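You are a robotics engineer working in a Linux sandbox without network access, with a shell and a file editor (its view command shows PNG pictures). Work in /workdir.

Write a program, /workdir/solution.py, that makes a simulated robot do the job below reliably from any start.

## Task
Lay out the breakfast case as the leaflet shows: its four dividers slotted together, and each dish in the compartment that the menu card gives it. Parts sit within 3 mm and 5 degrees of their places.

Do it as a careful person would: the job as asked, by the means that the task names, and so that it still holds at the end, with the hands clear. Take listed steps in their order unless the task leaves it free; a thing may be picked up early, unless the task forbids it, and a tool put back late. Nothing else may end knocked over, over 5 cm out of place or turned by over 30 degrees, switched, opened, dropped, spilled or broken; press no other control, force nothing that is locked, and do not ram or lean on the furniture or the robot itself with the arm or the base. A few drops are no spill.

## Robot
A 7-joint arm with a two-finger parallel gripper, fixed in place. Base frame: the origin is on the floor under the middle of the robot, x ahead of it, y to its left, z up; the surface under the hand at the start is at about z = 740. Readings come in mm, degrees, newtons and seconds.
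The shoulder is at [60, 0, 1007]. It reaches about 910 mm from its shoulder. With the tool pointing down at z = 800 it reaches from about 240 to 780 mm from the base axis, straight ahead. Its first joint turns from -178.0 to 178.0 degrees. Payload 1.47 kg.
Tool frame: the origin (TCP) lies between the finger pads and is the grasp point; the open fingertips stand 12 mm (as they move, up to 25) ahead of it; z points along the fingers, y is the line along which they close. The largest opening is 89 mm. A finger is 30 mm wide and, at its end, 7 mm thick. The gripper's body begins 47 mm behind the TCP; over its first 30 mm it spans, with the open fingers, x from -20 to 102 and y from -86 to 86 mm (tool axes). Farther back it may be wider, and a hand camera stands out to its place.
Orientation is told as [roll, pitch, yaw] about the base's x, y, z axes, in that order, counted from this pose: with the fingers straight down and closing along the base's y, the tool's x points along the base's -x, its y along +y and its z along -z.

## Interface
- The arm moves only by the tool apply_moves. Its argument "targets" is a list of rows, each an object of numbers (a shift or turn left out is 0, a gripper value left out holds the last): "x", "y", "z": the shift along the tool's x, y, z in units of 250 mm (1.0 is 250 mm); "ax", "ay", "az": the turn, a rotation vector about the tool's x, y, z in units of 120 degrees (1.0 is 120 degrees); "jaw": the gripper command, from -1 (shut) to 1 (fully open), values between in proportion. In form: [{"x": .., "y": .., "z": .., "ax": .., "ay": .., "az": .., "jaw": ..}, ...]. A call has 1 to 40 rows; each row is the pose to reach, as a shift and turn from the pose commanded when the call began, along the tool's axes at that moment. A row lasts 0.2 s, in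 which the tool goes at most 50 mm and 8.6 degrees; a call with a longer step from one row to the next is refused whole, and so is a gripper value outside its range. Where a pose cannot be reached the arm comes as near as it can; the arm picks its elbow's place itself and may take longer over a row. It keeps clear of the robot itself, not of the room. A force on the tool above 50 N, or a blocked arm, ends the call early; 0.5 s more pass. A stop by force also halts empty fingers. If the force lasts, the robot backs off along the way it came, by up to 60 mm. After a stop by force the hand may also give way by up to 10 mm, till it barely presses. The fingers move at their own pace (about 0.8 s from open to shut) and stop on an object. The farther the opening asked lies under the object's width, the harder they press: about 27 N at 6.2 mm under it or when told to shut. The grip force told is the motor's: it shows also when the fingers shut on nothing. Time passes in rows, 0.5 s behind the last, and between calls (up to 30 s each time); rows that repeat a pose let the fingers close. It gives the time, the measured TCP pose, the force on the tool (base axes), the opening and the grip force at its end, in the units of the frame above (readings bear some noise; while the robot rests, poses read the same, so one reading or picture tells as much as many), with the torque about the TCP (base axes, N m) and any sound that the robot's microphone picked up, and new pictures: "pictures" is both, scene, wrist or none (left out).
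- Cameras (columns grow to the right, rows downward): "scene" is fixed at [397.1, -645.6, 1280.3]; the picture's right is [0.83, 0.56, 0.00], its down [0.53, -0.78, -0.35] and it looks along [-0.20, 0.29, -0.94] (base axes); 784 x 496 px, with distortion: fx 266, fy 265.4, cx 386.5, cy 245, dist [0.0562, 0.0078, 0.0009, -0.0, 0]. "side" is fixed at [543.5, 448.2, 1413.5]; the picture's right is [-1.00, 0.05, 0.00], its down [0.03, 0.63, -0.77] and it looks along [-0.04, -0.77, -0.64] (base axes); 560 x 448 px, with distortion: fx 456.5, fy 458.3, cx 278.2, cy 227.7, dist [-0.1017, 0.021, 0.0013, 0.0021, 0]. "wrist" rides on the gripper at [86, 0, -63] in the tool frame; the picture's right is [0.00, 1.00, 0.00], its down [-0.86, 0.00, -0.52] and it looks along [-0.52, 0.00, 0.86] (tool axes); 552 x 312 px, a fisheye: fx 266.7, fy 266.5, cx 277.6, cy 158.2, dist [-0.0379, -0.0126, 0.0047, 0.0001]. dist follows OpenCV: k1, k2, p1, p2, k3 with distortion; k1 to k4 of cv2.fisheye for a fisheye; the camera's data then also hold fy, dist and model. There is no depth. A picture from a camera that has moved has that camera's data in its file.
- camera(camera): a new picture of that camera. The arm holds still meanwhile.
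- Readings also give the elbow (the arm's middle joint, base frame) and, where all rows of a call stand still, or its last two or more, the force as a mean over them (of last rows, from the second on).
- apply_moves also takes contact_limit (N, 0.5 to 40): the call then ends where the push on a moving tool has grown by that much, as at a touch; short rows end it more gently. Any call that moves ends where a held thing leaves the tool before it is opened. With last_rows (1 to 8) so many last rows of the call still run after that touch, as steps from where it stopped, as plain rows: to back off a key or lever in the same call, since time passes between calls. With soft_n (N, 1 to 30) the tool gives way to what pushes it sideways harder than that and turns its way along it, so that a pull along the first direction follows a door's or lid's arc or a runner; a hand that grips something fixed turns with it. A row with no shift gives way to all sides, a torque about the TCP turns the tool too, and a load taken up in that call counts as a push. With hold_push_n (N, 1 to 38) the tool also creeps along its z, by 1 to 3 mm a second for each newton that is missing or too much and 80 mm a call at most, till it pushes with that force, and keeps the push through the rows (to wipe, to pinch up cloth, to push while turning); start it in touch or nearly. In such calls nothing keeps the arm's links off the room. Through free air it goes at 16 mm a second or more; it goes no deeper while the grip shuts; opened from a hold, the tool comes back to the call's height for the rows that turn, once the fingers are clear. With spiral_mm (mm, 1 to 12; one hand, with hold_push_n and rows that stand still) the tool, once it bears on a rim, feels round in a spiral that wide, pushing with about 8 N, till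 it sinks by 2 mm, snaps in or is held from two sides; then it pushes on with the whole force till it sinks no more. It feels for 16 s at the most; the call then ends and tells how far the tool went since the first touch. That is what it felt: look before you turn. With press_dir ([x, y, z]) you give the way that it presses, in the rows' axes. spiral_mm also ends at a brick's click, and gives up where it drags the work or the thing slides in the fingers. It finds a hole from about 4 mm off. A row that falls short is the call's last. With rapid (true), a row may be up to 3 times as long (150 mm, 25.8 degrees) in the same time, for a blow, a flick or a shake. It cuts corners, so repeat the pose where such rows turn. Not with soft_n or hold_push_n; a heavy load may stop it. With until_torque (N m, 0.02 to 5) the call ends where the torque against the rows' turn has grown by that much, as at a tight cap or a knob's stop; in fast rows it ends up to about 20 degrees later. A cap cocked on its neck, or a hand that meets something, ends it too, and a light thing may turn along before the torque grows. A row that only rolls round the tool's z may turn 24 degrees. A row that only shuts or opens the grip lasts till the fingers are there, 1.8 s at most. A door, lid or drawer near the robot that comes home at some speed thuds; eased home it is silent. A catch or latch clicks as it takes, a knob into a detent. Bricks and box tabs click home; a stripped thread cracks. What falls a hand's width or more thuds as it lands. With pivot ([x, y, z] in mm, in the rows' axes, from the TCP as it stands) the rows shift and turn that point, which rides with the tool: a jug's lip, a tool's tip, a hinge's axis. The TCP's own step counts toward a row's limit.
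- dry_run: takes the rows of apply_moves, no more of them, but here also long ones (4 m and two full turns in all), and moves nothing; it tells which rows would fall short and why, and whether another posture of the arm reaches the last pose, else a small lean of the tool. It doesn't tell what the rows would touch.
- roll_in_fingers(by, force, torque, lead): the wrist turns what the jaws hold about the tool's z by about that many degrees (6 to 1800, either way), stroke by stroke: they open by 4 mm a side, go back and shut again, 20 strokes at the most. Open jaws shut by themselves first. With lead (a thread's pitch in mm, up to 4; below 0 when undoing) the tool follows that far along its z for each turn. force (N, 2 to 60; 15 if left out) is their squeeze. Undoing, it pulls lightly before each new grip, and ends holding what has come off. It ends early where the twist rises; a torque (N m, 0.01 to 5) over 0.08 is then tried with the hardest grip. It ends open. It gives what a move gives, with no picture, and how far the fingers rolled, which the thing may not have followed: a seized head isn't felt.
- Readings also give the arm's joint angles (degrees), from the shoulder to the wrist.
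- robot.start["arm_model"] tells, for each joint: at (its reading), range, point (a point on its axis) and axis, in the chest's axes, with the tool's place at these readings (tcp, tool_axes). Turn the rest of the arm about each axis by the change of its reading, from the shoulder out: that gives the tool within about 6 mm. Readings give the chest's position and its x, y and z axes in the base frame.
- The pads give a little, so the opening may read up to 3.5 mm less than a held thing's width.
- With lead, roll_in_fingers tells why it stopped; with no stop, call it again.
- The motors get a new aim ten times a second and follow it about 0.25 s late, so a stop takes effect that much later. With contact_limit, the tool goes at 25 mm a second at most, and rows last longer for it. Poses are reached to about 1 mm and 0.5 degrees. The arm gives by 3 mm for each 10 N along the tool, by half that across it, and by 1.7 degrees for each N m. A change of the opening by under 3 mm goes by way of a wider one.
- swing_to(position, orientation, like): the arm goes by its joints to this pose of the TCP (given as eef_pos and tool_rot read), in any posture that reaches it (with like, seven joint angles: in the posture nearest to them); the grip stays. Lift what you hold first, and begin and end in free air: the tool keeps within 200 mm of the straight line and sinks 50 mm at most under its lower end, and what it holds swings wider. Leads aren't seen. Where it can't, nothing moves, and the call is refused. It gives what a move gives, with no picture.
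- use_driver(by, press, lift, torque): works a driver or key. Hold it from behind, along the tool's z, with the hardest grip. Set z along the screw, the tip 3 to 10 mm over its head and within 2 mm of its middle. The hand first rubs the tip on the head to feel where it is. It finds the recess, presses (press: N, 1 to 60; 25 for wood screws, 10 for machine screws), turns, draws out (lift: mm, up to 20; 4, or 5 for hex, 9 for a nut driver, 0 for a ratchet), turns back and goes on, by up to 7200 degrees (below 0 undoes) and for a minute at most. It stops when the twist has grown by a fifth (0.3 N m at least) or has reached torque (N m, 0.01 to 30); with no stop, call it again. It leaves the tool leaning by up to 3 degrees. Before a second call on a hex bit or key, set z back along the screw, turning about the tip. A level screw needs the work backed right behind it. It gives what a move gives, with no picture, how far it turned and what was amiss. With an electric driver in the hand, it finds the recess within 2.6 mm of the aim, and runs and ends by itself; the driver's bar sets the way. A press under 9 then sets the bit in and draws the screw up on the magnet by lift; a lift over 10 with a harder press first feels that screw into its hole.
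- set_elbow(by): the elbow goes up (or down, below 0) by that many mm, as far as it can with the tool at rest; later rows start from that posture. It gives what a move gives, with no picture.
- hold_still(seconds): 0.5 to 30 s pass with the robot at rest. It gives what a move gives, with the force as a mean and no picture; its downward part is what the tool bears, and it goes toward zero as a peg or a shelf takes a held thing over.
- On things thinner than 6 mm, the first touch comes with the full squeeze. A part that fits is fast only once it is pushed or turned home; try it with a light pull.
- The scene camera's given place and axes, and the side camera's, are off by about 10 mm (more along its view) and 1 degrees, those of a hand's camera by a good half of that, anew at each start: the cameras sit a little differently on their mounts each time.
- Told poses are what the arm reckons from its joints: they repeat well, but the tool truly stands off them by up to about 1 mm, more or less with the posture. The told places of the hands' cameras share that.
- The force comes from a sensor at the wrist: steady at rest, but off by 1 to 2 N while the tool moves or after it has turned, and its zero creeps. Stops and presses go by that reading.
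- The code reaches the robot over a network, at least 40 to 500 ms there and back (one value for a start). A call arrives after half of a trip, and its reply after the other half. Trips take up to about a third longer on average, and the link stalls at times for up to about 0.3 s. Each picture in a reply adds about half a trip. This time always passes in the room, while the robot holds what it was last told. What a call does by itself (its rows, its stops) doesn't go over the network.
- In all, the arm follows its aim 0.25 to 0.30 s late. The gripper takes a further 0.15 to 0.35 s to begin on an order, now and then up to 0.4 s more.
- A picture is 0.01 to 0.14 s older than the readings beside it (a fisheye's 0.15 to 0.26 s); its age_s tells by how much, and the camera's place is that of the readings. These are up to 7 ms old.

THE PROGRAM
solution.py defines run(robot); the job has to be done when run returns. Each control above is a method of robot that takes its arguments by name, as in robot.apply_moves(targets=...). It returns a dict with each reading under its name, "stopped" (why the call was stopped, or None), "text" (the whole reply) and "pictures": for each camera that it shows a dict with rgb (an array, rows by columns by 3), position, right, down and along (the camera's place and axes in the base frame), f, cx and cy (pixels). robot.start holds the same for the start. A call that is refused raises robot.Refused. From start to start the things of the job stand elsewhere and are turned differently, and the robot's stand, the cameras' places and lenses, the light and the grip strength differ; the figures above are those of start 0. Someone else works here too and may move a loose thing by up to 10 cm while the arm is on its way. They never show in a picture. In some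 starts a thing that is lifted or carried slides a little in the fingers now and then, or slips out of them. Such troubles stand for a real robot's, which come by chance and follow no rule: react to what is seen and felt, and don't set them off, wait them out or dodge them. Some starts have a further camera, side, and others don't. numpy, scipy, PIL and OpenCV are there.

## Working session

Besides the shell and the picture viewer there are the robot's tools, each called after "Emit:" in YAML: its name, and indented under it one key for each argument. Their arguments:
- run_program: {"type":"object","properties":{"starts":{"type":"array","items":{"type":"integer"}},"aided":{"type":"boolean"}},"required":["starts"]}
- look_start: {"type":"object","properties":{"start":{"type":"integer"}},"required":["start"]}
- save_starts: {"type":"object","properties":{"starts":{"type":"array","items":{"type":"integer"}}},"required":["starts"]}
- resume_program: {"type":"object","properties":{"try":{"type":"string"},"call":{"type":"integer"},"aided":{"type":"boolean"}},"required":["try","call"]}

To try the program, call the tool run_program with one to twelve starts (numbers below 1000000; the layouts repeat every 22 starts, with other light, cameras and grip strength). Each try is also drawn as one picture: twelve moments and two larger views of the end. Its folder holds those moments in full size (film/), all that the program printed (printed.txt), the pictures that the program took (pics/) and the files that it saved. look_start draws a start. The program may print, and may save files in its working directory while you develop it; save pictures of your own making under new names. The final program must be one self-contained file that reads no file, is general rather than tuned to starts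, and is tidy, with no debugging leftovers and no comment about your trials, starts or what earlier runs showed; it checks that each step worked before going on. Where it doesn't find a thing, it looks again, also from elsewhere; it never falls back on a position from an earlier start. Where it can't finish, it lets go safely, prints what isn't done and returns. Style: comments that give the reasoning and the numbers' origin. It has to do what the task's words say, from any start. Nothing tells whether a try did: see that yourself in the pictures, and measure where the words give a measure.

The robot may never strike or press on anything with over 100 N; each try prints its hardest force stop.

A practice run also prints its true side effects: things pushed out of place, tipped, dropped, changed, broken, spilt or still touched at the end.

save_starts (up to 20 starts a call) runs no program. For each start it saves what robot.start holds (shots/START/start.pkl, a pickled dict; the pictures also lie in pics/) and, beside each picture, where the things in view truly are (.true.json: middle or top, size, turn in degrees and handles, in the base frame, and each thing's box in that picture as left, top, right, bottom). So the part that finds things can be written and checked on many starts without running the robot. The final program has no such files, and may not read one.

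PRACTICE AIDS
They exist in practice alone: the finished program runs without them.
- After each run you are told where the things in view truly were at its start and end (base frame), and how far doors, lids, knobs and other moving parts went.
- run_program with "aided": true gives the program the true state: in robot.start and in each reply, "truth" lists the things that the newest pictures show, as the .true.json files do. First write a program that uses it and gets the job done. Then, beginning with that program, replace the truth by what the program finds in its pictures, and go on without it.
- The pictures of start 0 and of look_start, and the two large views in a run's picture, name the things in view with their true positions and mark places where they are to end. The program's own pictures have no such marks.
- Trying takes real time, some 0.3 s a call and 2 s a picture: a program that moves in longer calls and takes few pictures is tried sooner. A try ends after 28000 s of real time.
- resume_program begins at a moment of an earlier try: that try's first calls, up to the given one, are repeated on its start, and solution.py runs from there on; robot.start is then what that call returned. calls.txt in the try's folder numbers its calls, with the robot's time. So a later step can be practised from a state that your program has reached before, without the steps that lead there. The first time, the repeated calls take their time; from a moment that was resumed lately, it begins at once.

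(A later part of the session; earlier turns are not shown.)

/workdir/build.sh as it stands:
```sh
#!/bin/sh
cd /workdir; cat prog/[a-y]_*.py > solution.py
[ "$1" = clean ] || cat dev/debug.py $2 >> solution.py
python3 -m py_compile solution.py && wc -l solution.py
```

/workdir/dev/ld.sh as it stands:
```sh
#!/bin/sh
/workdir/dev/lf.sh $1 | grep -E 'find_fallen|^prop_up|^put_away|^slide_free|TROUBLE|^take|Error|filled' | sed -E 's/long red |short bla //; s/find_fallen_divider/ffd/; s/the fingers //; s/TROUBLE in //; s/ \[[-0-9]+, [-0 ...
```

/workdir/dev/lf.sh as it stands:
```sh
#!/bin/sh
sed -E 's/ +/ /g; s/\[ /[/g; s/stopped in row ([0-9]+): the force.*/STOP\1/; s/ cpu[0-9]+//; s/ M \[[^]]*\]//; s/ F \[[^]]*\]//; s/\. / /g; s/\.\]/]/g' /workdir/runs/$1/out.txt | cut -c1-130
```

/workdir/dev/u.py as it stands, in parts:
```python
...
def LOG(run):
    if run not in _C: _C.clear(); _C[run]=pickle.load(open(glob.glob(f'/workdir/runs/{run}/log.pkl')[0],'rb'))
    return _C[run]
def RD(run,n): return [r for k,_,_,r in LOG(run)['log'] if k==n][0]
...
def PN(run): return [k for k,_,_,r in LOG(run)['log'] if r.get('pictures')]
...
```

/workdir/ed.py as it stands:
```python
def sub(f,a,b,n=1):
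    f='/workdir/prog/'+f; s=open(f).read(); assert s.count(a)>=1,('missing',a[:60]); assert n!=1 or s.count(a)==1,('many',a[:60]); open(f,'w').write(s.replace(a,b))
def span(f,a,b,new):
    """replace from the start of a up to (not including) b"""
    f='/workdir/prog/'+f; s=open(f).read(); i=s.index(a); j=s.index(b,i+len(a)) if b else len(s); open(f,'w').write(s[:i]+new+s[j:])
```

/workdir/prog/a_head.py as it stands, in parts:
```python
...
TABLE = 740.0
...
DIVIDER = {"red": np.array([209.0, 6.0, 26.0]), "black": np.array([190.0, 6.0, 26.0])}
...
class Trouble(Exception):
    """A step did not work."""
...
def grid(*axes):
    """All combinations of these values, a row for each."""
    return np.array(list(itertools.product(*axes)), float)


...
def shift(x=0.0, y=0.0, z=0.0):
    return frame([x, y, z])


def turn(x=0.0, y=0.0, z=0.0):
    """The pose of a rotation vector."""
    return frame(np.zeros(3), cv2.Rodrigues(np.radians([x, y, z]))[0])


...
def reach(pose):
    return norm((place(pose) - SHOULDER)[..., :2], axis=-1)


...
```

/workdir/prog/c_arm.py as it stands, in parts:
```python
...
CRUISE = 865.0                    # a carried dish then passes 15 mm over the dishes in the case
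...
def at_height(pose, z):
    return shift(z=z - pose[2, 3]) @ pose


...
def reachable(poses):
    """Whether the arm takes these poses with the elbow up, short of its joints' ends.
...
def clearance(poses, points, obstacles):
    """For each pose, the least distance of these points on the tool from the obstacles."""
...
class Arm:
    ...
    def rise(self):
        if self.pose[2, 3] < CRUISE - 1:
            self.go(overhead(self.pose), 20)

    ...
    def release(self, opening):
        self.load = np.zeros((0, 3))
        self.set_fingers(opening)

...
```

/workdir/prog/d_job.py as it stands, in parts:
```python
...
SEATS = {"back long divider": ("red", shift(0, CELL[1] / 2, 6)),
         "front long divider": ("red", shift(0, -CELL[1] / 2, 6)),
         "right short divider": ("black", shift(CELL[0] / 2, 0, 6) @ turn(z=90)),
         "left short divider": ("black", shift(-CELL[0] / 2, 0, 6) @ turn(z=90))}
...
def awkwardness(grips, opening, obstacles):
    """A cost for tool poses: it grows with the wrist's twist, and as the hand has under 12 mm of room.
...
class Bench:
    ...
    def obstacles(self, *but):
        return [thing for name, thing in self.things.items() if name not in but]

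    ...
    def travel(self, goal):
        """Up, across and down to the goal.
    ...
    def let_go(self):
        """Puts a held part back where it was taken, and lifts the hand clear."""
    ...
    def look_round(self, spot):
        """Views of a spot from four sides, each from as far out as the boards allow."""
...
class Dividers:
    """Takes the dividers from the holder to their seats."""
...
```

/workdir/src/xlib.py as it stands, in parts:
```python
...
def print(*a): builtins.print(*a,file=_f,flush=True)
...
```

```bash
cd /workdir; cat > dev/drop5.py <<'E'


# practice: tip every divider flat on the table; mostly sloping perches; no dishes
_rng = np.random.default_rng(); _D = {'when': None}
_lay = Dividers.lay
def _lay2(self, again, *a):
    if not again: _D['when'] = 1; _D['slope'] = _rng.random() < .75
    return _lay(self, again, *a)
Dividers.lay = _lay2
_perches = perches
def perches():
    for c, p in _perches(): yield (c + 100 * (c < 50 and _D['slope']), p)
_slot_in = Dividers.slot_in
def _slot_in2(self, colour, held, seat):
    if _D['when']:
        _D['when'] = None; b = self.bench
        for _ in range(3000):
            at = b.ground[_rng.integers(len(b.ground))] + _rng.uniform(-50, 50, 3)
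            d = shift(*at[:2], TABLE + 26) @ turn(z=_rng.uniform(0, 360)) @ turn(x=_rng.choice([-30, 30]))
            g = d @ inv(held)
            if 330 < reach(g) and clearance(d[None], grid(range(-105, 106, 15), [0], [0]), b.obstacles())[0] > 32 and awkwardness(g[None], 70, b.obstacles())[0] < 10 and reachable(at_height(g, CRUISE)):
                b.travel(g); self.arm.release(70); self.arm.rise()
                raise Trouble("DROP")
    return _slot_in(self, colour, held, seat)
Dividers.slot_in = _slot_in2
def lay_out(bench):
    attempt(bench, "first look", bench.take_stock)
    dividers = Dividers(bench)
    for done, (name, seat) in enumerate(SEATS.items()):
        if not attempt(bench, name[:5], dividers.lay, *seat):
            return list(SEATS)[done:]
    bench.look_round(bench.case)
    return ["dishes skipped"]
_att = attempt
def attempt(bench, name, step, *a):
    for k in range(3):
        try: step(k > 0, *a); return True
        except Trouble as t:
            print(name, t)
            with suppress(Trouble): bench.let_go()
    return False
E
./build.sh dbg dev/drop5.py
```

```text
1819 solution.py
```

Emit:
run_program:
  starts: [166,169,172,171,179,173,161,163]
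  aided: true

```text
start 166: the program ran to its end; ended at 157 s after 66 calls; force stops 0; side effects: none; picture: runs/038_start166/film.png
truly, at the start (base frame, mm): black lacquer breakfast case middle [617.0, 139.0, 755.0], turned 11.0 degrees; long red divider middle [499.0, 399.0, 761.0], turned -92.0 degrees; short black divider middle [603.0, 396.0, 761.0], turned -92.0 degrees; long red divider middle [551.0, 397.0, 761.0], turned -92.0 degrees; short black divider middle [655.0, 394.0, 761.0], turned -92.0 degrees; brown dish middle [581.0, -186.0, 762.0], turned -34.0 degrees; white dish middle [696.0, -72.0, 762.0], turned 95.0 degrees; teal dish middle [406.0, 189.0, 762.0], turned 25.0 degrees; yellow dish middle [711.0, -201.0, 762.0], turned -98.0 degrees; blue dish middle [662.0, -311.0, 762.0], turned 69.0 degrees; pink dish middle [612.0, -81.0, 762.0], turned -132.0 degrees; purple dish middle [383.0, -156.0, 762.0], turned -63.0 degrees; orange dish middle [489.0, -48.0, 762.0], turned -176.0 degrees; green dish middle [368.0, 12.0, 762.0], turned 155.0 degrees; divider holder middle [577.0, 396.0, 748.0], turned -92.0 degrees
truly, at the end (base frame, mm): black lacquer breakfast case middle [617.0, 139.0, 755.0], turned 11.0 degrees; long red divider middle [461.0, -169.0, 743.0], turned 120.0 degrees; short black divider middle [603.0, 396.0, 761.0], turned -92.0 degrees; long red divider middle [551.0, 397.0, 761.0], turned -92.0 degrees; short black divider middle [655.0, 394.0, 761.0], turned -92.0 degrees; brown dish middle [581.0, -186.0, 762.0], turned -34.0 degrees; white dish middle [696.0, -72.0, 762.0], turned 95.0 degrees; teal dish middle [406.0, 189.0, 762.0], turned 25.0 degrees; yellow dish middle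 [711.0, -201.0, 762.0], turned -98.0 degrees; blue dish middle [662.0, -311.0, 762.0], turned 69.0 degrees; pink dish middle [612.0, -81.0, 762.0], turned -132.0 degrees; purple dish middle [383.0, -156.0, 762.0], turned -63.0 degrees; orange dish middle [489.0, -48.0, 762.0], turned -176.0 degrees; green dish middle [368.0, 12.0, 762.0], turned 155.0 degrees; menu card middle [891.0, -197.0, 834.0], turned -83.0 degrees
back  DROP
EXC     self.close_on(colour, flat @ hold, inv(face @ hold), height, 9)
                                                         ^^^^^^
NameError: name 'height' is not defined. Did you mean: 'at_height'?

start 169: the program ran to its end; ended at 177 s after 66 calls; force stops 0; side effects: none; picture: runs/038_start169/film.png
truly, at the start (base frame, mm): black lacquer breakfast case middle [597.0, 116.0, 755.0], turned -84.0 degrees; long red divider middle [391.0, 361.0, 761.0], turned -71.0 degrees; short black divider middle [489.0, 394.0, 761.0], turned -71.0 degrees; long red divider middle [440.0, 378.0, 761.0], turned -71.0 degrees; short black divider middle [538.0, 411.0, 761.0], turned -71.0 degrees; brown dish middle [694.0, -241.0, 762.0], turned -115.0 degrees; white dish middle [596.0, -229.0, 762.0], turned 91.0 degrees; teal dish middle [423.0, 18.0, 762.0], turned -19.0 degrees; yellow dish middle [632.0, -83.0, 762.0], turned 18.0 degrees; blue dish middle [750.0, -65.0, 762.0], turned 124.0 degrees; pink dish middle [579.0, -330.0, 762.0], turned 77.0 degrees; purple dish middle [489.0, -216.0, 762.0], turned -139.0 degrees; orange dish middle [435.0, -76.0, 762.0], turned -15.0 degrees; green dish middle [430.0, 150.0, 762.0], turned 0.0 degrees
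truly, at the end (base frame, mm): black lacquer breakfast case middle [597.0, 116.0, 755.0], turned -84.0 degrees; long red divider middle [485.0, -108.0, 743.0], turned 51.0 degrees; short black divider middle [489.0, 394.0, 761.0], turned -71.0 degrees; long red divider middle [440.0, 378.0, 761.0], turned -71.0 degrees; short black divider middle [538.0, 411.0, 761.0], turned -71.0 degrees; brown dish middle [694.0, -241.0, 762.0], turned -115.0 degrees; white dish middle [596.0, -229.0, 762.0], turned 91.0 degrees; teal dish middle [423.0, 18.0, 762.0], turned -19.0 degrees; yellow dish middle [632.0, -83.0, 762.0], turned 18.0 degrees; blue dish middle [750.0, -65.0, 762.0], turned 124.0 degrees; pink dish middle [579.0, -330.0, 762.0], turned 77.0 degrees; purple dish middle [489.0, -216.0, 762.0], turned -139.0 degrees; orange dish middle [435.0, -76.0, 762.0], turned -15.0 degrees; green dish middle [430.0, 150.0, 762.0], turned 0.0 degrees; menu card middle [843.0, -241.0, 834.0], turned -66.0 degrees; leaflet middle [910.0, 143.0, 873.0], turned -92.0 degrees
back  DROP
EXC     self.close_on(colour, flat @ hold, inv(face @ hold), height, 9)
                                                         ^^^^^^
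NameError: name 'height' is not defined. Did you mean: 'at_height'?

start 172: the program ran to its end; ended at 158 s after 65 calls; force stops 0; side effects: none; picture: runs/038_start172/film.png
truly, at the start (base frame, mm): black lacquer breakfast case middle [596.0, -385.0, 755.0], turned -135.0 degrees; long red divider middle [656.0, -58.0, 761.0], turned -151.0 degrees; short black divider middle [706.0, -150.0, 761.0], turned -151.0 degrees; long red divider middle [681.0, -104.0, 761.0], turned -151.0 degrees; short black divider middle [731.0, -195.0, 761.0], turned -151.0 degrees; brown dish middle [309.0, -279.0, 762.0], turned 156.0 degrees; white dish middle [405.0, -578.0, 762.0], turned 60.0 degrees; teal dish middle [404.0, -332.0, 762.0], turned -91.0 degrees; yellow dish middle [387.0, -709.0, 762.0], turned -136.0 degrees; blue dish middle [490.0, -242.0, 762.0], turned 4.0 degrees; pink dish middle [435.0, -495.0, 762.0], turned 146.0 degrees; purple dish middle [240.0, -543.0, 762.0], turned 166.0 degrees; orange dish middle [581.0, -635.0, 762.0], turned -24.0 degrees; green dish middle [296.0, -653.0, 762.0], turned -120.0 degrees; divider holder middle [694.0, -127.0, 748.0], turned -151.0 degrees
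truly, at the end (base frame, mm): black lacquer breakfast case middle [596.0, -385.0, 755.0], turned -135.0 degrees; long red divider middle [301.0, -448.0, 743.0], turned -86.0 degrees; short black divider middle [706.0, -150.0, 761.0], turned -151.0 degrees; long red divider middle [681.0, -104.0, 761.0], turned -151.0 degrees; short black divider middle [731.0, -195.0, 761.0], turned -151.0 degrees; brown dish middle [309.0, -279.0, 762.0], turned 156.0 degrees; white dish middle [405.0, -578.0, 762.0], turned 60.0 degrees; teal dish middle [404.0, -332.0, 762.0], turned -91.0 degrees; yellow dish middle [387.0, -709.0, 762.0], turned -136.0 degrees; blue dish middle [490.0, -242.0, 762.0], turned 4.0 degrees; pink dish middle [435.0, -495.0, 762.0], turned 146.0 degrees; purple dish middle [240.0, -543.0, 762.0], turned 166.0 degrees; orange dish middle [581.0, -635.0, 762.0], turned -24.0 degrees; green dish middle [296.0, -653.0, 762.0], turned -120.0 degrees
back  DROP
EXC     self.close_on(colour, flat @ hold, inv(face @ hold), height, 9)
                                                         ^^^^^^
NameError: name 'height' is not defined. Did you mean: 'at_height'?

start 171: the program ran to its end; ended at 172 s after 68 calls; force stops 0; side effects: none; picture: runs/038_start171/film.png
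truly, at the start (base frame, mm): black lacquer breakfast case middle [590.0, 270.0, 755.0], turned -90.0 degrees; long red divider middle [472.0, 506.0, 761.0], turned -62.0 degrees; short black divider middle [564.0, 555.0, 761.0], turned -62.0 degrees; long red divider middle [518.0, 531.0, 761.0], turned -62.0 degrees; short black divider middle [610.0, 579.0, 761.0], turned -62.0 degrees; brown dish middle [398.0, -133.0, 762.0], turned -60.0 degrees; white dish middle [712.0, 5.0, 762.0], turned -72.0 degrees; teal dish middle [521.0, 27.0, 762.0], turned -137.0 degrees; yellow dish middle [672.0, -151.0, 762.0], turned 75.0 degrees; blue dish middle [636.0, 86.0, 762.0], turned -163.0 degrees; pink dish middle [496.0, -96.0, 762.0], turned -77.0 degrees; purple dish middle [368.0, 77.0, 762.0], turned -15.0 degrees; orange dish middle [430.0, 294.0, 762.0], turned -126.0 degrees; green dish middle [590.0, -71.0, 762.0], turned 92.0 degrees; menu card middle [856.0, -103.0, 834.0], turned -82.0 degrees
truly, at the end (base frame, mm): black lacquer breakfast case middle [590.0, 270.0, 755.0], turned -90.0 degrees; long red divider middle [438.0, 34.0, 743.0], turned 51.0 degrees; short black divider middle [564.0, 555.0, 761.0], turned -62.0 degrees; long red divider middle [518.0, 531.0, 761.0], turned -62.0 degrees; short black divider middle [610.0, 579.0, 761.0], turned -62.0 degrees; brown dish middle [398.0, -133.0, 762.0], turned -60.0 degrees; white dish middle [712.0, 5.0, 762.0], turned -72.0 degrees; teal dish middle [521.0, 27.0, 762.0], turned -137.0 degrees; yellow dish middle [672.0, -151.0, 762.0], turned 75.0 degrees; blue dish middle [636.0, 86.0, 762.0], turned -163.0 degrees; pink dish middle [496.0, -96.0, 762.0], turned -77.0 degrees; purple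 dish middle [368.0, 77.0, 762.0], turned -15.0 degrees; orange dish middle [430.0, 294.0, 762.0], turned -126.0 degrees; green dish middle [590.0, -71.0, 762.0], turned 92.0 degrees; menu card middle [856.0, -103.0, 834.0], turned -82.0 degrees
back  DROP
EXC     self.close_on(colour, flat @ hold, inv(face @ hold), height, 9)
                                                         ^^^^^^
NameError: name 'height' is not defined. Did you mean: 'at_height'?

start 179: the program ran to its end; ended at 507 s after 215 calls; force stops 0; side effects: none; picture: runs/038_start179/film.png
truly, at the start (base frame, mm): black lacquer breakfast case middle [626.0, 93.0, 755.0], turned -89.0 degrees; long red divider middle [516.0, 401.0, 761.0], turned -111.0 degrees; short black divider middle [613.0, 364.0, 761.0], turned -111.0 degrees; long red divider middle [564.0, 382.0, 761.0], turned -111.0 degrees; short black divider middle [662.0, 345.0, 761.0], turned -111.0 degrees; brown dish middle [596.0, -245.0, 762.0], turned 88.0 degrees; white dish middle [605.0, -372.0, 762.0], turned -89.0 degrees; teal dish middle [509.0, -73.0, 762.0], turned -87.0 degrees; yellow dish middle [668.0, -300.0, 762.0], turned -10.0 degrees; blue dish middle [366.0, 51.0, 762.0], turned 112.0 degrees; pink dish middle [311.0, -85.0, 762.0], turned 82.0 degrees; purple dish middle [387.0, -375.0, 762.0], turned 96.0 degrees; orange dish middle [687.0, -168.0, 762.0], turned 178.0 degrees; green dish middle [601.0, -145.0, 762.0], turned 147.0 degrees
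truly, at the end (base frame, mm): black lacquer breakfast case middle [626.0, 93.0, 755.0], turned -89.0 degrees; long red divider middle [659.0, 93.0, 761.0], turned 91.0 degrees; short black divider middle [409.0, -218.0, 743.0], turned -76.0 degrees; long red divider middle [594.0, 93.0, 761.0], turned -89.0 degrees; short black divider middle [662.0, 345.0, 761.0], turned -111.0 degrees; brown dish middle [596.0, -245.0, 762.0], turned 88.0 degrees; white dish middle [605.0, -372.0, 762.0], turned -89.0 degrees; teal dish middle [509.0, -73.0, 762.0], turned -87.0 degrees; yellow dish middle [668.0, -300.0, 762.0], turned -10.0 degrees; blue dish middle [366.0, 51.0, 762.0], turned 112.0 degrees; pink dish middle [311.0, -85.0, 762.0], turned 82.0 degrees; purple dish middle [387.0, -375.0, 762.0], turned 96.0 degrees; orange dish middle [687.0, -168.0, 762.0], turned 178.0 degrees; green dish middle [601.0, -145.0, 762.0], turned 147.0 degrees; menu card middle [846.0, -237.0, 834.0], turned -94.0 degrees
back  DROP
front DROP
right DROP
EXC     self.close_on(colour, flat @ hold, inv(face @ hold), height, 9)
                                                         ^^^^^^
NameError: name 'height' is not defined. Did you mean: 'at_height'?

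start 173: the program ran to its end; ended at 201 s after 87 calls; force stops 0; side effects: none; picture: runs/038_start173/film.png
truly, at the start (base frame, mm): black lacquer breakfast case middle [541.0, 115.0, 755.0], turned -96.0 degrees; long red divider middle [470.0, 367.0, 761.0], turned -92.0 degrees; short black divider middle [574.0, 364.0, 761.0], turned -92.0 degrees; long red divider middle [522.0, 366.0, 761.0], turned -92.0 degrees; short black divider middle [626.0, 363.0, 761.0], turned -92.0 degrees; brown dish middle [651.0, -196.0, 762.0], turned 27.0 degrees; white dish middle [657.0, -365.0, 762.0], turned -117.0 degrees; teal dish middle [550.0, -94.0, 762.0], turned -43.0 degrees; yellow dish middle [657.0, -73.0, 762.0], turned -19.0 degrees; blue dish middle [709.0, 56.0, 762.0], turned 166.0 degrees; pink dish middle [516.0, -212.0, 762.0], turned 111.0 degrees; purple dish middle [509.0, -345.0, 762.0], turned -101.0 degrees; orange dish middle [378.0, 31.0, 762.0], turned -112.0 degrees; green dish middle [403.0, -137.0, 762.0], turned -132.0 degrees; divider holder middle [548.0, 365.0, 748.0], turned -92.0 degrees
truly, at the end (base frame, mm): black lacquer breakfast case middle [541.0, 115.0, 755.0], turned -96.0 degrees; long red divider middle [574.0, 112.0, 761.0], turned -96.0 degrees; short black divider middle [574.0, 364.0, 761.0], turned -92.0 degrees; long red divider middle [386.0, -225.0, 743.0], turned 122.0 degrees; short black divider middle [626.0, 363.0, 761.0], turned -92.0 degrees; brown dish middle [651.0, -196.0, 762.0], turned 27.0 degrees; white dish middle [657.0, -365.0, 762.0], turned -117.0 degrees; teal dish middle [550.0, -94.0, 762.0], turned -43.0 degrees; yellow dish middle [657.0, -73.0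, 762.0], turned -19.0 degrees; blue dish middle [709.0, 56.0, 762.0], turned 166.0 degrees; pink dish middle [516.0, -212.0, 762.0], turned 111.0 degrees; purple dish middle [509.0, -345.0, 762.0], turned -101.0 degrees; orange dish middle [378.0, 31.0, 762.0], turned -112.0 degrees; green dish middle [403.0, -137.0, 762.0], turned -132.0 degrees; menu card middle [795.0, -250.0, 834.0], turned -97.0 degrees
front DROP
EXC     self.close_on(colour, flat @ hold, inv(face @ hold), height, 9)
                                                         ^^^^^^
NameError: name 'height' is not defined. Did you mean: 'at_height'?

start 161: the program ran to its end; ended at 783 s after 295 calls; force stops 0; side effects: none; picture: runs/038_start161/film.png
truly, at the start (base frame, mm): black lacquer breakfast case middle [612.0, 241.0, 755.0], turned -86.0 degrees; long red divider middle [510.0, 547.0, 761.0], turned -115.0 degrees; short black divider middle [604.0, 503.0, 761.0], turned -115.0 degrees; long red divider middle [557.0, 525.0, 761.0], turned -115.0 degrees; short black divider middle [651.0, 481.0, 761.0], turned -115.0 degrees; brown dish middle [301.0, 2.0, 762.0], turned -8.0 degrees; white dish middle [710.0, 8.0, 762.0], turned 140.0 degrees; teal dish middle [416.0, 67.0, 762.0], turned -65.0 degrees; yellow dish middle [713.0, -98.0, 762.0], turned -111.0 degrees; blue dish middle [562.0, 63.0, 762.0], turned 55.0 degrees; pink dish middle [450.0, 181.0, 762.0], turned 149.0 degrees; purple dish middle [439.0, -28.0, 762.0], turned 96.0 degrees; orange dish middle [663.0, -255.0, 762.0], turned -63.0 degrees; green dish middle [565.0, -137.0, 762.0], turned -116.0 degrees; divider holder middle [580.0, 514.0, 748.0], turned -115.0 degrees
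truly, at the end (base frame, mm): black lacquer breakfast case middle [612.0, 241.0, 755.0], turned -86.0 degrees; long red divider middle [645.0, 243.0, 761.0], turned -86.0 degrees; short black divider middle [615.0, 204.0, 761.0], turned 4.0 degrees; long red divider middle [580.0, 238.0, 761.0], turned -86.0 degrees; short black divider middle [562.0, -41.0, 743.0], turned 42.0 degrees; brown dish middle [301.0, 2.0, 762.0], turned -8.0 degrees; white dish middle [710.0, 8.0, 762.0], turned 140.0 degrees; teal dish middle [416.0, 67.0, 762.0], turned -65.0 degrees; yellow dish middle [713.0, -98.0, 762.0], turned -111.0 degrees; blue dish middle [562.0, 63.0, 762.0], turned 55.0 degrees; pink dish middle [450.0, 181.0, 762.0], turned 149.0 degrees; purple dish middle [439.0, -28.0, 762.0], turned 96.0 degrees; orange dish middle [663.0, -255.0, 762.0], turned -63.0 degrees; green dish middle [565.0, -137.0, 762.0], turned -116.0 degrees; menu card middle [898.0, -68.0, 834.0], turned -80.0 degrees
back  DROP
front DROP
right DROP
left  DROP
EXC     self.close_on(colour, flat @ hold, inv(face @ hold), height, 9)
                                                         ^^^^^^
NameError: name 'height' is not defined. Did you mean: 'at_height'?

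start 163: the program ran to its end; ended at 531 s after 211 calls; force stops 0; side effects: none; picture: runs/038_start163/film.png
truly, at the start (base frame, mm): black lacquer breakfast case middle [572.0, -394.0, 755.0], turned -137.0 degrees; long red divider middle [736.0, -133.0, 761.0], turned -167.0 degrees; short black divider middle [759.0, -234.0, 761.0], turned -167.0 degrees; long red divider middle [747.0, -184.0, 761.0], turned -167.0 degrees; short black divider middle [771.0, -285.0, 761.0], turned -167.0 degrees; brown dish middle [147.0, -457.0, 762.0], turned -177.0 degrees; white dish middle [229.0, -326.0, 762.0], turned 53.0 degrees; teal dish middle [444.0, -631.0, 762.0], turned 142.0 degrees; yellow dish middle [339.0, -679.0, 762.0], turned 53.0 degrees; blue dish middle [373.0, -462.0, 762.0], turned -70.0 degrees; pink dish middle [336.0, -536.0, 762.0], turned 136.0 degrees; purple dish middle [191.0, -549.0, 762.0], turned 110.0 degrees; orange dish middle [433.0, -301.0, 762.0], turned 127.0 degrees; green dish middle [231.0, -638.0, 762.0], turned -68.0 degrees
truly, at the end (base frame, mm): black lacquer breakfast case middle [572.0, -394.0, 755.0], turned -137.0 degrees; long red divider middle [595.0, -418.0, 761.0], turned 43.0 degrees; short black divider middle [214.0, -401.0, 743.0], turned 127.0 degrees; long red divider middle [549.0, -370.0, 761.0], turned 43.0 degrees; short black divider middle [771.0, -285.0, 761.0], turned -167.0 degrees; brown dish middle [147.0, -457.0, 762.0], turned -177.0 degrees; white dish middle [229.0, -326.0, 762.0], turned 53.0 degrees; teal dish middle [444.0, -631.0, 762.0], turned 142.0 degrees; yellow dish middle [339.0, -679.0, 762.0], turned 53.0 degrees; blue dish middle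 [373.0, -462.0, 762.0], turned -70.0 degrees; pink dish middle [336.0, -536.0, 762.0], turned 136.0 degrees; purple dish middle [191.0, -549.0, 762.0], turned 110.0 degrees; orange dish middle [433.0, -301.0, 762.0], turned 127.0 degrees; green dish middle [231.0, -638.0, 762.0], turned -68.0 degrees
back  DROP
front DROP
right DROP
EXC     self.close_on(colour, flat @ hold, inv(face @ hold), height, 9)
                                                         ^^^^^^
NameError: name 'height' is not defined. Did you mean: 'at_height'?
```

```bash
cd /workdir; python3 - <<'E'
from ed import *
sub('d_job.py','inv(face @ hold), height, 9)','inv(face @ hold), DIVIDER[colour][2], 9)')
E
cat > dev/lint.py <<'E'
import dis,builtins,sys,types,ast,re
src=''.join(open(f).read() for f in sorted(__import__('glob').glob('/workdir/prog/[a-y]_*.py')))
code=compile(src,'s','exec'); g={}; exec(code,g)
def walk(c):
    yield c
    for k in c.co_consts:
        if isinstance(k,types.CodeType): yield from walk(k)
for c in walk(code):
    loads=set(); stores=set()
    for i in dis.get_instructions(c):
        if i.opname in('LOAD_GLOBAL',) and i.argval not in g and not hasattr(builtins,i.argval): print('UNDEFINED',c.co_name,i.argval)
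for f in ast.walk(ast.parse(src)):
    if isinstance(f,ast.FunctionDef):
        names=[n for n in ast.walk(f) if isinstance(n,ast.Name)]
        used={n.id for n in names if isinstance(n.ctx,ast.Load)}
        for v in ({n.id for n in names if isinstance(n.ctx,ast.Store)}|{a.arg for a in f.args.args})-used:
            if not v.startswith('_') and v!='self': print('unused',f.name,v)
        if not f.name.startswith('__') and f.name!='run' and len(re.findall(r'\b%s\b'%f.name,src))<2: print('never called',f.name)
for k in g:
    if not k.startswith('__') and k!='run' and len(re.findall(r'\b%s\b'%k,src))<2: print('unused global',k)
for n,l in enumerate(src.split('\n'),1):
    if len(l)>110: print('long',n)
E
echo 'python3 dev/lint.py' >> build.sh
sed -i 's/choice(\[-30, 30\])/choice([-48, 48])/; s/TABLE + 26/TABLE + 38/; s/g\[None\], 70, b.obstacles())\[0\] < 10/g[None], 50, self.solids())[0] < 60/; s/release(70)/release(50)/' dev/drop5.py
./build.sh dbg dev/drop5.py; for r in 179 161 163; do dev/ld.sh 038_start$r | cut -c1-900; done
```

```text
1819 solution.py
take_stock #0;take red #32; lay DROP; filled {-26r, 26b, 78b}; ffd #63 [419 -232 753] t1 q0.71 err [0.5 -0.1 0.4] -0.3 tilt 0;put_away red #63; filled {-78r, -26r, 26b, 78b};take red #88;take red #105; lay DROP; filled {26b, 78b}; ffd #138 [440 -232 753] t0 q0.69 err [1.1 -0.6 0.3] -0.2 tilt 0;put_away red #138; filled {-78r, 26b, 78b};take red #163;take black #180; lay DROP; filled {78b}; ffd #212 [410 -217 743] t90 q0.75 err [0.5 0.2 1 ] 0.6 tilt 90;prop_up black #212;NameError: name 'height' is not defined Did you mean: 'at_height'?;
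take_stock #0;take red #31; lay DROP; filled {-26r, 26b, 78b}; ffd #63 [523 -79 754] t2 q0.67 err [-1.1 -0.3 0.7] 0.1 tilt 0;put_away red #63; filled {-78r, -26r, 26b, 78b};take red #88;take red #105; lay DROP; filled {26b, 78b}; ffd #139 [682 -154 753] t4 q0.65 err [-0.2 -0.3 0.2] -0.2 tilt 0;put_away red #139; filled {-78r, 26b, 78b};take red #165;take black #182; lay DROP; filled {78b}; ffd #215 [552 -17 754] t4 q0.67 err [0.2 0 1.4] 0.3 tilt 0;put_away black #215; filled {-78b, 78b};take black #240;take black #258; lay DROP; filled {}; ffd #293 [561 -41 743] t89 q0.73 err [-0.7 0.2 -0.1] -0.3 tilt 90;prop_up black #293;NameError: name 'height' is not defined Did you mean: 'at_height'?;
take_stock #0;take red #30; lay DROP; filled {-26r, 26b, 78b}; ffd #62 [309 -349 753] t1 q0.65 err [0.1 -0.8 0.2] 0.4 tilt 0;put_away red #62; filled {-78r, -26r, 26b, 78b};take red #87;take red #104; lay DROP; filled {26b, 78b}; ffd #135 [227 -392 753] t1 q0.66 err [-0.2 0 0.2] -0.4 tilt 0;put_away red #135; filled {-26r, 26b, 78b};take red #159;take black #177; lay DROP; filled {78b}; ffd #209 [214 -401 744] t90 q0.74 err [0 1.3 0.3] -0.3 tilt 90;prop_up black #209;NameError: name 'height' is not defined Did you mean: 'at_height'?;
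```

Emit:
run_program:
  starts: [166,169,172,179]
  aided: true

```text
start 166: the program ran to its end; ended at 653 s after 283 calls; force stops 0; side effects: none; picture: runs/039_start166/film.png
truly, at the start (base frame, mm): black lacquer breakfast case middle [617.0, 139.0, 755.0], turned 11.0 degrees; long red divider middle [499.0, 399.0, 761.0], turned -92.0 degrees; short black divider middle [603.0, 396.0, 761.0], turned -92.0 degrees; long red divider middle [551.0, 397.0, 761.0], turned -92.0 degrees; short black divider middle [655.0, 394.0, 761.0], turned -92.0 degrees; brown dish middle [581.0, -186.0, 762.0], turned -34.0 degrees; white dish middle [696.0, -72.0, 762.0], turned 95.0 degrees; teal dish middle [406.0, 189.0, 762.0], turned 25.0 degrees; yellow dish middle [711.0, -201.0, 762.0], turned -98.0 degrees; blue dish middle [662.0, -311.0, 762.0], turned 69.0 degrees; pink dish middle [612.0, -81.0, 762.0], turned -132.0 degrees; purple dish middle [383.0, -156.0, 762.0], turned -63.0 degrees; orange dish middle [489.0, -48.0, 762.0], turned -176.0 degrees; green dish middle [368.0, 12.0, 762.0], turned 155.0 degrees; divider holder middle [577.0, 396.0, 748.0], turned -92.0 degrees
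truly, at the end (base frame, mm): black lacquer breakfast case middle [617.0, 139.0, 755.0], turned 11.0 degrees; long red divider middle [611.0, 172.0, 761.0], turned -169.0 degrees; short black divider middle [421.0, -303.0, 743.0], turned 49.0 degrees; long red divider middle [623.0, 107.0, 761.0], turned -169.0 degrees; short black divider middle [655.0, 394.0, 761.0], turned -92.0 degrees; brown dish middle [581.0, -186.0, 762.0], turned -34.0 degrees; white dish middle [696.0, -72.0, 762.0], turned 95.0 degrees; teal dish middle [406.0, 189.0, 762.0], turned 25.0 degrees; yellow dish middle [711.0, -201.0, 762.0], turned -98.0 degrees; blue dish middle [662.0, -311.0, 762.0], turned 69.0 degrees; pink dish middle [612.0, -81.0, 762.0], turned -132.0 degrees; purple dish middle [383.0, -156.0, 762.0], turned -63.0 degrees; orange dish middle [489.0, -48.0, 762.0], turned -176.0 degrees; green dish middle [368.0, 12.0, 762.0], turned 155.0 degrees
back  DROP
front DROP
right DROP
right the fingers did not shut on it
right it slipped out of the fingers
Not done: right short divider, left short divider

start 169: the program ran to its end; ended at 876 s after 356 calls; force stops 0; side effects: none; picture: runs/039_start169/film.png
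truly, at the start (base frame, mm): black lacquer breakfast case middle [597.0, 116.0, 755.0], turned -84.0 degrees; long red divider middle [391.0, 361.0, 761.0], turned -71.0 degrees; short black divider middle [489.0, 394.0, 761.0], turned -71.0 degrees; long red divider middle [440.0, 378.0, 761.0], turned -71.0 degrees; short black divider middle [538.0, 411.0, 761.0], turned -71.0 degrees; brown dish middle [694.0, -241.0, 762.0], turned -115.0 degrees; white dish middle [596.0, -229.0, 762.0], turned 91.0 degrees; teal dish middle [423.0, 18.0, 762.0], turned -19.0 degrees; yellow dish middle [632.0, -83.0, 762.0], turned 18.0 degrees; blue dish middle [750.0, -65.0, 762.0], turned 124.0 degrees; pink dish middle [579.0, -330.0, 762.0], turned 77.0 degrees; purple dish middle [489.0, -216.0, 762.0], turned -139.0 degrees; orange dish middle [435.0, -76.0, 762.0], turned -15.0 degrees; green dish middle [430.0, 150.0, 762.0], turned 0.0 degrees
truly, at the end (base frame, mm): black lacquer breakfast case middle [598.0, 116.0, 755.0], turned -84.0 degrees; long red divider middle [630.0, 119.0, 761.0], turned -84.0 degrees; short black divider middle [602.0, 80.0, 761.0], turned -174.0 degrees; long red divider middle [565.0, 111.0, 761.0], turned -84.0 degrees; short black divider middle [594.0, 151.0, 761.0], turned 6.0 degrees; brown dish middle [694.0, -241.0, 762.0], turned -115.0 degrees; white dish middle [596.0, -229.0, 762.0], turned 91.0 degrees; teal dish middle [423.0, 18.0, 762.0], turned -19.0 degrees; yellow dish middle [632.0, -83.0, 762.0], turned 18.0 degrees; blue dish middle [750.0, -65.0, 762.0], turned 124.0 degrees; pink dish middle [579.0, -330.0, 762.0], turned 77.0 degrees; purple dish middle [489.0, -216.0, 762.0], turned -139.0 degrees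; orange dish middle [435.0, -76.0, 762.0], turned -15.0 degrees; green dish middle [430.0, 150.0, 762.0], turned 0.0 degrees; divider holder middle [465.0, 386.0, 748.0], turned -72.0 degrees; leaflet middle [910.0, 143.0, 873.0], turned -92.0 degrees
back  DROP
right DROP
left  DROP
left  the fingers did not shut on it
Not done: dishes skipped

start 172: the program ran to its end; ended at 953 s after 411 calls; force stops 0; side effects: none; picture: runs/039_start172/film.png
truly, at the start (base frame, mm): black lacquer breakfast case middle [596.0, -385.0, 755.0], turned -135.0 degrees; long red divider middle [656.0, -58.0, 761.0], turned -151.0 degrees; short black divider middle [706.0, -150.0, 761.0], turned -151.0 degrees; long red divider middle [681.0, -104.0, 761.0], turned -151.0 degrees; short black divider middle [731.0, -195.0, 761.0], turned -151.0 degrees; brown dish middle [309.0, -279.0, 762.0], turned 156.0 degrees; white dish middle [405.0, -578.0, 762.0], turned 60.0 degrees; teal dish middle [404.0, -332.0, 762.0], turned -91.0 degrees; yellow dish middle [387.0, -709.0, 762.0], turned -136.0 degrees; blue dish middle [490.0, -242.0, 762.0], turned 4.0 degrees; pink dish middle [435.0, -495.0, 762.0], turned 146.0 degrees; purple dish middle [240.0, -543.0, 762.0], turned 166.0 degrees; orange dish middle [581.0, -635.0, 762.0], turned -24.0 degrees; green dish middle [296.0, -653.0, 762.0], turned -120.0 degrees; divider holder middle [694.0, -127.0, 748.0], turned -151.0 degrees
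truly, at the end (base frame, mm): black lacquer breakfast case middle [596.0, -385.0, 755.0], turned -135.0 degrees; long red divider middle [620.0, -409.0, 761.0], turned -135.0 degrees; short black divider middle [571.0, -411.0, 761.0], turned 135.0 degrees; long red divider middle [573.0, -362.0, 761.0], turned -135.0 degrees; short black divider middle [622.0, -359.0, 761.0], turned 135.0 degrees; brown dish middle [309.0, -279.0, 762.0], turned 156.0 degrees; white dish middle [405.0, -578.0, 762.0], turned 60.0 degrees; teal dish middle [404.0, -332.0, 762.0], turned -91.0 degrees; yellow dish middle [387.0, -709.0, 762.0], turned -136.0 degrees; blue dish middle [490.0, -242.0, 762.0], turned 4.0 degrees; pink dish middle [435.0, -495.0, 762.0], turned 146.0 degrees; purple dish middle [240.0, -543.0, 762.0], turned 166.0 degrees; orange dish middle [581.0, -635.0, 762.0], turned -24.0 degrees; green dish middle [296.0, -653.0, 762.0], turned -120.0 degrees; divider holder middle [694.0, -127.0, 748.0], turned -151.0 degrees; leaflet middle [861.0, -527.0, 873.0], turned -126.0 degrees
back  DROP
front DROP
right DROP
left  DROP
Not done: dishes skipped

start 179: the program ran to its end; ended at 1158 s after 475 calls; force stops 0; side effects: none; picture: runs/039_start179/film.png
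truly, at the start (base frame, mm): black lacquer breakfast case middle [626.0, 93.0, 755.0], turned -89.0 degrees; long red divider middle [516.0, 401.0, 761.0], turned -111.0 degrees; short black divider middle [613.0, 364.0, 761.0], turned -111.0 degrees; long red divider middle [564.0, 382.0, 761.0], turned -111.0 degrees; short black divider middle [662.0, 345.0, 761.0], turned -111.0 degrees; brown dish middle [596.0, -245.0, 762.0], turned 88.0 degrees; white dish middle [605.0, -372.0, 762.0], turned -89.0 degrees; teal dish middle [509.0, -73.0, 762.0], turned -87.0 degrees; yellow dish middle [668.0, -300.0, 762.0], turned -10.0 degrees; blue dish middle [366.0, 51.0, 762.0], turned 112.0 degrees; pink dish middle [311.0, -85.0, 762.0], turned 82.0 degrees; purple dish middle [387.0, -375.0, 762.0], turned 96.0 degrees; orange dish middle [687.0, -168.0, 762.0], turned 178.0 degrees; green dish middle [601.0, -145.0, 762.0], turned 147.0 degrees
truly, at the end (base frame, mm): black lacquer breakfast case middle [626.0, 93.0, 755.0], turned -89.0 degrees; long red divider middle [659.0, 94.0, 761.0], turned -89.0 degrees; short black divider middle [627.0, 57.0, 761.0], turned -179.0 degrees; long red divider middle [593.0, 93.0, 761.0], turned -89.0 degrees; short black divider middle [626.0, 129.0, 761.0], turned 1.0 degrees; brown dish middle [596.0, -245.0, 762.0], turned 88.0 degrees; white dish middle [605.0, -372.0, 762.0], turned -89.0 degrees; teal dish middle [509.0, -73.0, 762.0], turned -87.0 degrees; yellow dish middle [668.0, -300.0, 762.0], turned -10.0 degrees; blue dish middle [366.0, 51.0, 762.0], turned 112.0 degrees; pink dish middle [311.0, -85.0, 762.0], turned 82.0 degrees; purple dish middle [387.0, -375.0, 762.0], turned 96.0 degrees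; orange dish middle [687.0, -168.0, 762.0], turned 178.0 degrees; green dish middle [601.0, -145.0, 762.0], turned 147.0 degrees; divider holder middle [589.0, 373.0, 748.0], turned -111.0 degrees; leaflet middle [883.0, 98.0, 873.0], turned -85.0 degrees
back  DROP
front DROP
right DROP
right the fingers did not shut on it
left  DROP
left  the fingers did not shut on it
Not done: dishes skipped
```

```bash
cd /workdir; for r in 166 169 172 179; do echo == $r; dev/ld.sh 039_start$r | sed -E 's/ filled \{[^}]*\};//g' | cut -c1-1900; done
```

```text
== 166
take_stock #0;take red #32; lay DROP; ffd #63 [469 -183 744] t96 q0.71 err [-0.3 -0.6 0 ] 0.2 tilt 90;prop_up red #63; ffd #81 [534 122 771] t84 q0.63 err [-0.6 -1.7 -0.5] -0.7 tilt 92;put_away red #81;take red #106;take red #126; lay DROP; ffd #159 [429 -195 753] t1 q0.67 err [0.4 0.1 0.4] -0.1 tilt 0;put_away red #159;take red #184;take black #212; lay DROP; ffd #245 [423 -188 743] t98 q0.75 err [-0 -0.3 0.1] -0.3 tilt 90;prop_up black #245; prop_up did not shut on it; ffd #275 [394 -278 744] t85 q0.71 err [0.5 -0.6 0.6] 0.0 tilt 90;prop_up black #275; put it slipped out of the fingers;
== 169
take_stock #0;take red #32; lay DROP; ffd #66 [540 -366 753] t0 q0.66 err [0.1 -1.4 0.5] 0.2 tilt 0;put_away red #66;take red #91;take red #112;take black #131; lay DROP; ffd #165 [595 -122 754] t0 q0.64 err [-0.2 -1 0.9] -0.1 tilt 0;put_away black #165;take black #189;take black #208; lay DROP; ffd #239 [567 -162 743] t94 q0.73 err [0.1 0.3 -1 ] 0.2 tilt 90;prop_up black #239; ffd #256 [529 23 776] t84 q0.61 err [0.8 1.7 -0.3] 0.2 tilt 88;put_away black #256; put_away did not shut on it; ffd #284 [516 36 775] t85 q0.58 err [0.4 1.3 -0.2] 0.5 tilt 87;prop_up black #284; ffd #303 [513 192 776] t87 q0.66 err [0.3 1.2 0.1] -0.1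 tilt 88;put_away black #303;take black #326;
== 172
take_stock #0;take red #31; lay DROP; ffd #63 [258 -377 744] t91 q0.74 err [-0.2 0.7 -0.1] -0.4 tilt 90;prop_up red #63; ffd #83 [710 -378 772] t79 q0.70 err [0.3 -1.4 0.7] 0.1 tilt 88;put_away red #83;take red #108;take red #128; lay DROP; ffd #160 [248 -380 754] t2 q0.69 err [-0.3 0 0.8] -0.3 tilt 0;put_away red #160;take red #185;take black #203; lay DROP; ffd #235 [305 -384 744] t94 q0.74 err [0.1 0.7 0.8] -0.5 tilt 90;prop_up black #235; ffd #255 [602 -271 778] t88 q0.63 err [-1.1 2.7 1.1] 0.6 tilt 90;put_away black #255;take black #281;take black #302; lay DROP; ffd #334 [294 -328 744] t95 q0.76 err [-0.1 1.1 0.1] 0.3 tilt 90;prop_up black #334; ffd #353 [602 -270 776] t97 q0.66 err [-0.7 2.6 1 ] 0.7 tilt 90;put_away black #353;take black #378;
== 179
take_stock #0;take red #30; lay DROP; ffd #62 [406 -268 743] t88 q0.74 err [0.3 -0.4 -0.6] -0.2 tilt 90;prop_up red #62; ffd #81 [548 93 771] t91 q0.64 err [0.1 -1 -0.6] -0.6 tilt 90;put_away red #81;take red #105;take red #124; lay DROP; ffd #157 [377 -234 753] t0 q0.67 err [-0.5 -0.4 0.4] 0.5 tilt 0;put_away red #157;take red #182;take black #199; lay DROP; ffd #231 [385 -191 744] t84 q0.76 err [0.7 1 -0.1] 0.7 tilt 90;prop_up black #231; ffd #249 [550 92 777] t97 q0.66 err [-0.6 -1.7 -0.1] -0.7 tilt 90;put_away black #249; put_away did not shut on it; ffd #275 [549 108 776] t89 q0.61 err [0.2 -1.8 -0.6] 0.4 tilt 91;prop_up black #275; ffd #293 [549 177 777] t101 q0.66 err [0 2.3 -0.6] -0.0 tilt 90;put_away black #293;take black #317;take black #337; lay DROP; ffd #371 [377 -160 744] t87 q0.81 err [-0.1 -0.7 0.4] -0.0 tilt 90;prop_up black #371; prop_up did not shut on it; ffd #399 [422 -244 744] t83 q0.78 err [0.9 -0.6 0.4] 0.5 tilt 90;prop_up black #399; ffd #418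 [551 8 777] t92 q0.69 err [-1 3.4 0.2] -1.0 tilt 90;put_away black #418;take black #443;
```

```bash
cd /workdir; grep -A9 -E 'prop_up black #(245|275) ' runs/039_start166/out.txt | cut -c1-190; grep -A7 -E 'prop_up black #371 |put_away black #249 ' runs/039_start179/out.txt | cut -c1-190; cd dev; python3 - <<'E'
from u import *
for R,a,b in (('039_start166',246,253),('039_start166',276,284),('039_start179',372,378),('039_start179',250,257),('039_start169',257,264)):
    print(R)
    for n,name,kw,r in LOG(R)['log']:
        if a<=n<=b: print('  ',n,name[:5],r['eef_pos'],r['tool_rot'],r['gripper_width'],r['finger_force'],r['wrist_force'],(r['stopped'] or '')[:40])
    k=max(x for x in PN(R) if x<a)
    print([ (o['centre'],o['yaw'],o['tilt']) for o in RD(R,k)['truth'] if 'black div' in o['name']])
E
```

```text
prop_up black #245 cpu85 [-37, 397, 930, 128, 0, 0]
    cost 136
  #249 t568 [385.9, -229.1, 768.9] F [-0.4, 0.6, 0.7] M [-0.1, -0.08, 0.0] w 40.4 stopped in row 11: the force on the tool changed b  
  TROUBLE in prop_up the fingers did not shut on it
let_go #251 cpu92 [-35, 398, 769, -83, 0, 0]
lay black #252 cpu92 [-35, 398, 865, -83, 0, 0]
recover black #252 cpu92 [-35, 398, 865, -83, 0, 0]
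count #252 cpu92 [-35, 398, 865, -83, 0, 0]
look_round #252 cpu92 [-35, 398, 865, -83, 0, 0]
    find #263 [577. 400. 748.] t0 q0.93 divider h err [-3.6 -0.1  0. ] -0.3 tilt 0
--
prop_up black #275 cpu104 [-27, 352, 930, -127, 0, 0]
    cost 118
  #279 t647 [393.5, -278.7, 764.2] F [-0.5, 0.1, 1.3] M [0.03, -0.03, 0.0] w 40.0 stopped in row 11: the force on the tool changed b  
put #280 cpu112 [-40, 435, 764, -87, 0, 0]
  #281 t651 [393.6, -277.9, 857.2] F [-0.2, 0.1, 0.6] M [-0.01, -0.03, -0.01] w 18.9 stopped in row 6: the held thing left the tool; th  
  TROUBLE in put it slipped out of the fingers
let_go #282 cpu112 [-40, 434, 857, -87, 0, 0]
let_go #283 cpu112 [-40, 434, 865, -87, 0, 0]
END t 653.4 calls 283 cpu 111.755027324
put_away black #249 cpu103 [17, 452, 930, -129, 0, 0]
  #252 t616 [476.6, 53.7, 806.5] F [-0.1, -0.2, -0.3] M [0.05, -0.01, -0.01] w 44.8   
  #253 t618 [477.3, 82.7, 786.6] F [0.7, 0.1, 0.1] M [-0.02, 0.06, 0.08] w 44.8   
  TROUBLE in put_away the fingers did not shut on it
let_go #255 cpu103 [11, 426, 786, 5, 55, 8]
lay black #256 cpu103 [11, 426, 865, 5, 55, 8]
recover black #256 cpu103 [11, 426, 865, 5, 55, 8]
count #256 cpu103 [11, 426, 865, 5, 55, 8]
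--
prop_up black #371 cpu150 [-41, 331, 930, 126, 0, 0]
    cost 115
  #375 t920 [377.0, -159.9, 764.1] F [-0.1, -0.2, 0.7] M [0.04, 0.01, 0.0] w 39.7 stopped in row 11: the force on the tool changed b  
  TROUBLE in prop_up the fingers did not shut on it
let_go #377 cpu158 [-27, 355, 764, -41, 0, 0]
lay black #378 cpu158 [-27, 355, 865, -41, 0, 0]
recover black #378 cpu158 [-27, 355, 865, -41, 0, 0]
count #378 cpu158 [-27, 355, 865, -41, 0, 0]
039_start166
   246 apply [385.4, -228.7, 865.1] [0.0, 0.3, -132.3] 40.4 0.1 [0.5, -0.3, 0.5] 
   247 swing [385.3, -228.7, 865.2] [0.0, 0.3, -132.3] 40.4 0.0 [0.0, -0.3, 0.3] 
   248 apply [385.6, -228.9, 802.8] [-0.1, 0.3, -132.4] 40.4 0.0 [0.3, -0.2, 0.3] 
   249 apply [385.9, -229.1, 768.9] [0.0, 0.3, -132.3] 40.4 0.2 [-0.4, 0.6, 0.7] stopped in row 11: the force on the tool
   250 apply [385.9, -229.2, 768.9] [0.0, 0.3, -132.3] 19.2 0.0 [-0.3, 0.3, 0.2] 
   251 apply [385.9, -229.2, 768.9] [0.0, 0.3, -132.3] 40.4 0.2 [-0.4, 0.4, -0.2] 
   252 apply [385.0, -228.7, 865.4] [0.1, 0.3, -132.3] 40.4 0.1 [0.0, -0.2, -0.2] 
   253 apply [507.0, 405.7, 930.0] [-0.1, 0.2, -7.5] 88.4 0.1 [-0.6, -0.4, -0.2] 
[([423.0, -188.0, 743.0], 48.0, 90), ([655.0, 394.0, 761.0], -92.0, 0)]
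039_start166
   276 apply [393.9, -278.6, 865.1] [-0.1, 0.0, -132.9] 40.0 0.2 [-0.4, 0.1, 0.1] 
   277 swing [394.2, -278.5, 865.0] [-0.1, -0.1, -132.9] 40.0 0.0 [-0.3, -0.5, -0.4] 
   278 apply [393.4, -278.0, 803.1] [-0.2, -0.1, -132.9] 40.0 0.2 [0.0, -0.3, -0.4] 
   279 apply [393.5, -278.7, 764.2] [-0.1, 0.0, -132.9] 40.0 0.1 [-0.5, 0.1, 1.3] stopped in row 11: the force on the tool
   280 apply [394.2, -278.8, 764.9] [0.0, 0.0, -133.0] 26.0 17.0 [-1.5, -0.9, 3.5] 
   281 apply [393.6, -277.9, 857.2] [0.5, 0.1, -132.9] 18.9 0.1 [-0.2, 0.1, 0.6] stopped in row 6: the held thing left th
   282 apply [393.5, -277.9, 856.8] [0.5, 0.1, -133.0] 40.0 0.0 [0.2, 0.2, 0.0] 
   283 apply [393.9, -278.4, 864.7] [0.5, 0.1, -132.9] 40.0 0.1 [-0.1, -0.1, 0.0] 
[([394.0, -279.0, 743.0], 47.0, 90), ([655.0, 394.0, 761.0], -92.0, 0)]
039_start179
   372 apply [376.9, -159.7, 864.9] [0.1, -0.1, -166.2] 39.7 0.2 [-0.8, 0.1, 0.6] 
   373 swing [376.7, -159.8, 864.8] [0.1, 0.0, -166.3] 39.7 0.1 [-0.9, 0.1, 0.7] 
   374 apply [377.0, -159.8, 802.9] [0.0, -0.1, -166.2] 39.7 0.0 [-0.9, 0.7, 0.7] 
   375 apply [377.0, -159.9, 764.1] [0.1, -0.1, -166.2] 39.7 0.2 [-0.1, -0.2, 0.7] stopped in row 11: the force on the tool
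   376 apply [377.2, -159.5, 765.3] [0.0, 0.0, -166.2] 18.9 0.4 [-0.4, 1.1, 3.0] 
   377 apply [377.2, -159.4, 764.2] [0.0, 0.0, -166.2] 39.7 0.0 [-0.2, -0.2, 0.1] 
   378 apply [376.7, -159.8, 864.4] [0.0, 0.0, -166.2] 39.7 0.1 [-0.1, -0.1, -0.4] 
[([626.0, 57.0, 761.0], -179.0, 0), ([377.0, -160.0, 743.0], 14.0, 90)]
039_start179
   250 apply [475.5, 53.4, 864.8] [-55.1, 4.5, -179.8] 44.8 0.0 [6.0, 0.6, -0.1] 
   251 apply [475.8, 53.5, 836.3] [-55.1, 4.5, -179.7] 44.8 0.1 [5.8, 0.4, 0.6] 
   252 apply [476.6, 53.7, 806.5] [-55.1, 4.5, -179.7] 44.8 0.0 [-0.1, -0.2, -0.3] 
   253 apply [477.3, 82.7, 786.6] [-55.1, 4.5, -179.7] 44.8 0.1 [0.7, 0.1, 0.1] 
   254 apply [477.3, 83.0, 786.4] [-55.1, 4.5, -179.7] 0.0 21.6 [0.0, 0.2, -0.3] 
   255 apply [477.3, 83.0, 786.4] [-55.1, 4.5, -179.7] 45.4 0.0 [0.0, 0.2, -0.3] 
   256 apply [477.2, 83.1, 864.6] [-55.0, 4.4, -179.7] 45.4 0.2 [0.2, 0.0, -0.1] 
   257 apply [575.6, 305.0, 930.0] [0.2, 0.0, 80.2] 89.0 0.1 [-5.7, -1.2, -1.1] 
[([550.0, 92.0, 775.0], -179.0, 90), ([662.0, 345.0, 761.0], -111.0, 0)]
039_start169
   257 apply [499.4, -54.7, 864.6] [-55.2, 3.2, -137.8] 44.6 0.0 [0.1, 0.2, 0.1] 
   258 swing [499.6, -54.4, 864.7] [-55.1, 3.1, -137.7] 44.6 0.0 [-0.1, 0.2, 0.0] 
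   259 apply [499.8, -54.7, 837.1] [-55.1, 3.1, -137.8] 44.9 0.0 [0.7, -0.1, -0.1] 
   260 apply [499.6, -54.3, 806.4] [-55.1, 3.1, -137.8] 44.6 0.0 [0.2, -0.4, -0.1] 
   261 apply [481.5, -32.4, 786.9] [-55.1, 3.1, -137.7] 44.6 0.1 [-0.2, -0.1, 0.1] 
   262 apply [481.5, -32.6, 786.9] [-55.1, 3.1, -137.8] 0.0 19.0 [0.1, -0.3, 0.2] 
   263 apply [481.5, -32.6, 786.9] [-55.1, 3.1, -137.8] 45.2 0.1 [-0.2, 0.0, 0.4] 
   264 apply [481.6, -32.7, 865.1] [-55.0, 3.1, -137.8] 45.2 0.0 [-0.1, -0.1, 0.1] 
[([602.0, 80.0, 761.0], -174.0, 0), ([529.0, 22.0, 774.0], -138.0, 88)]
```

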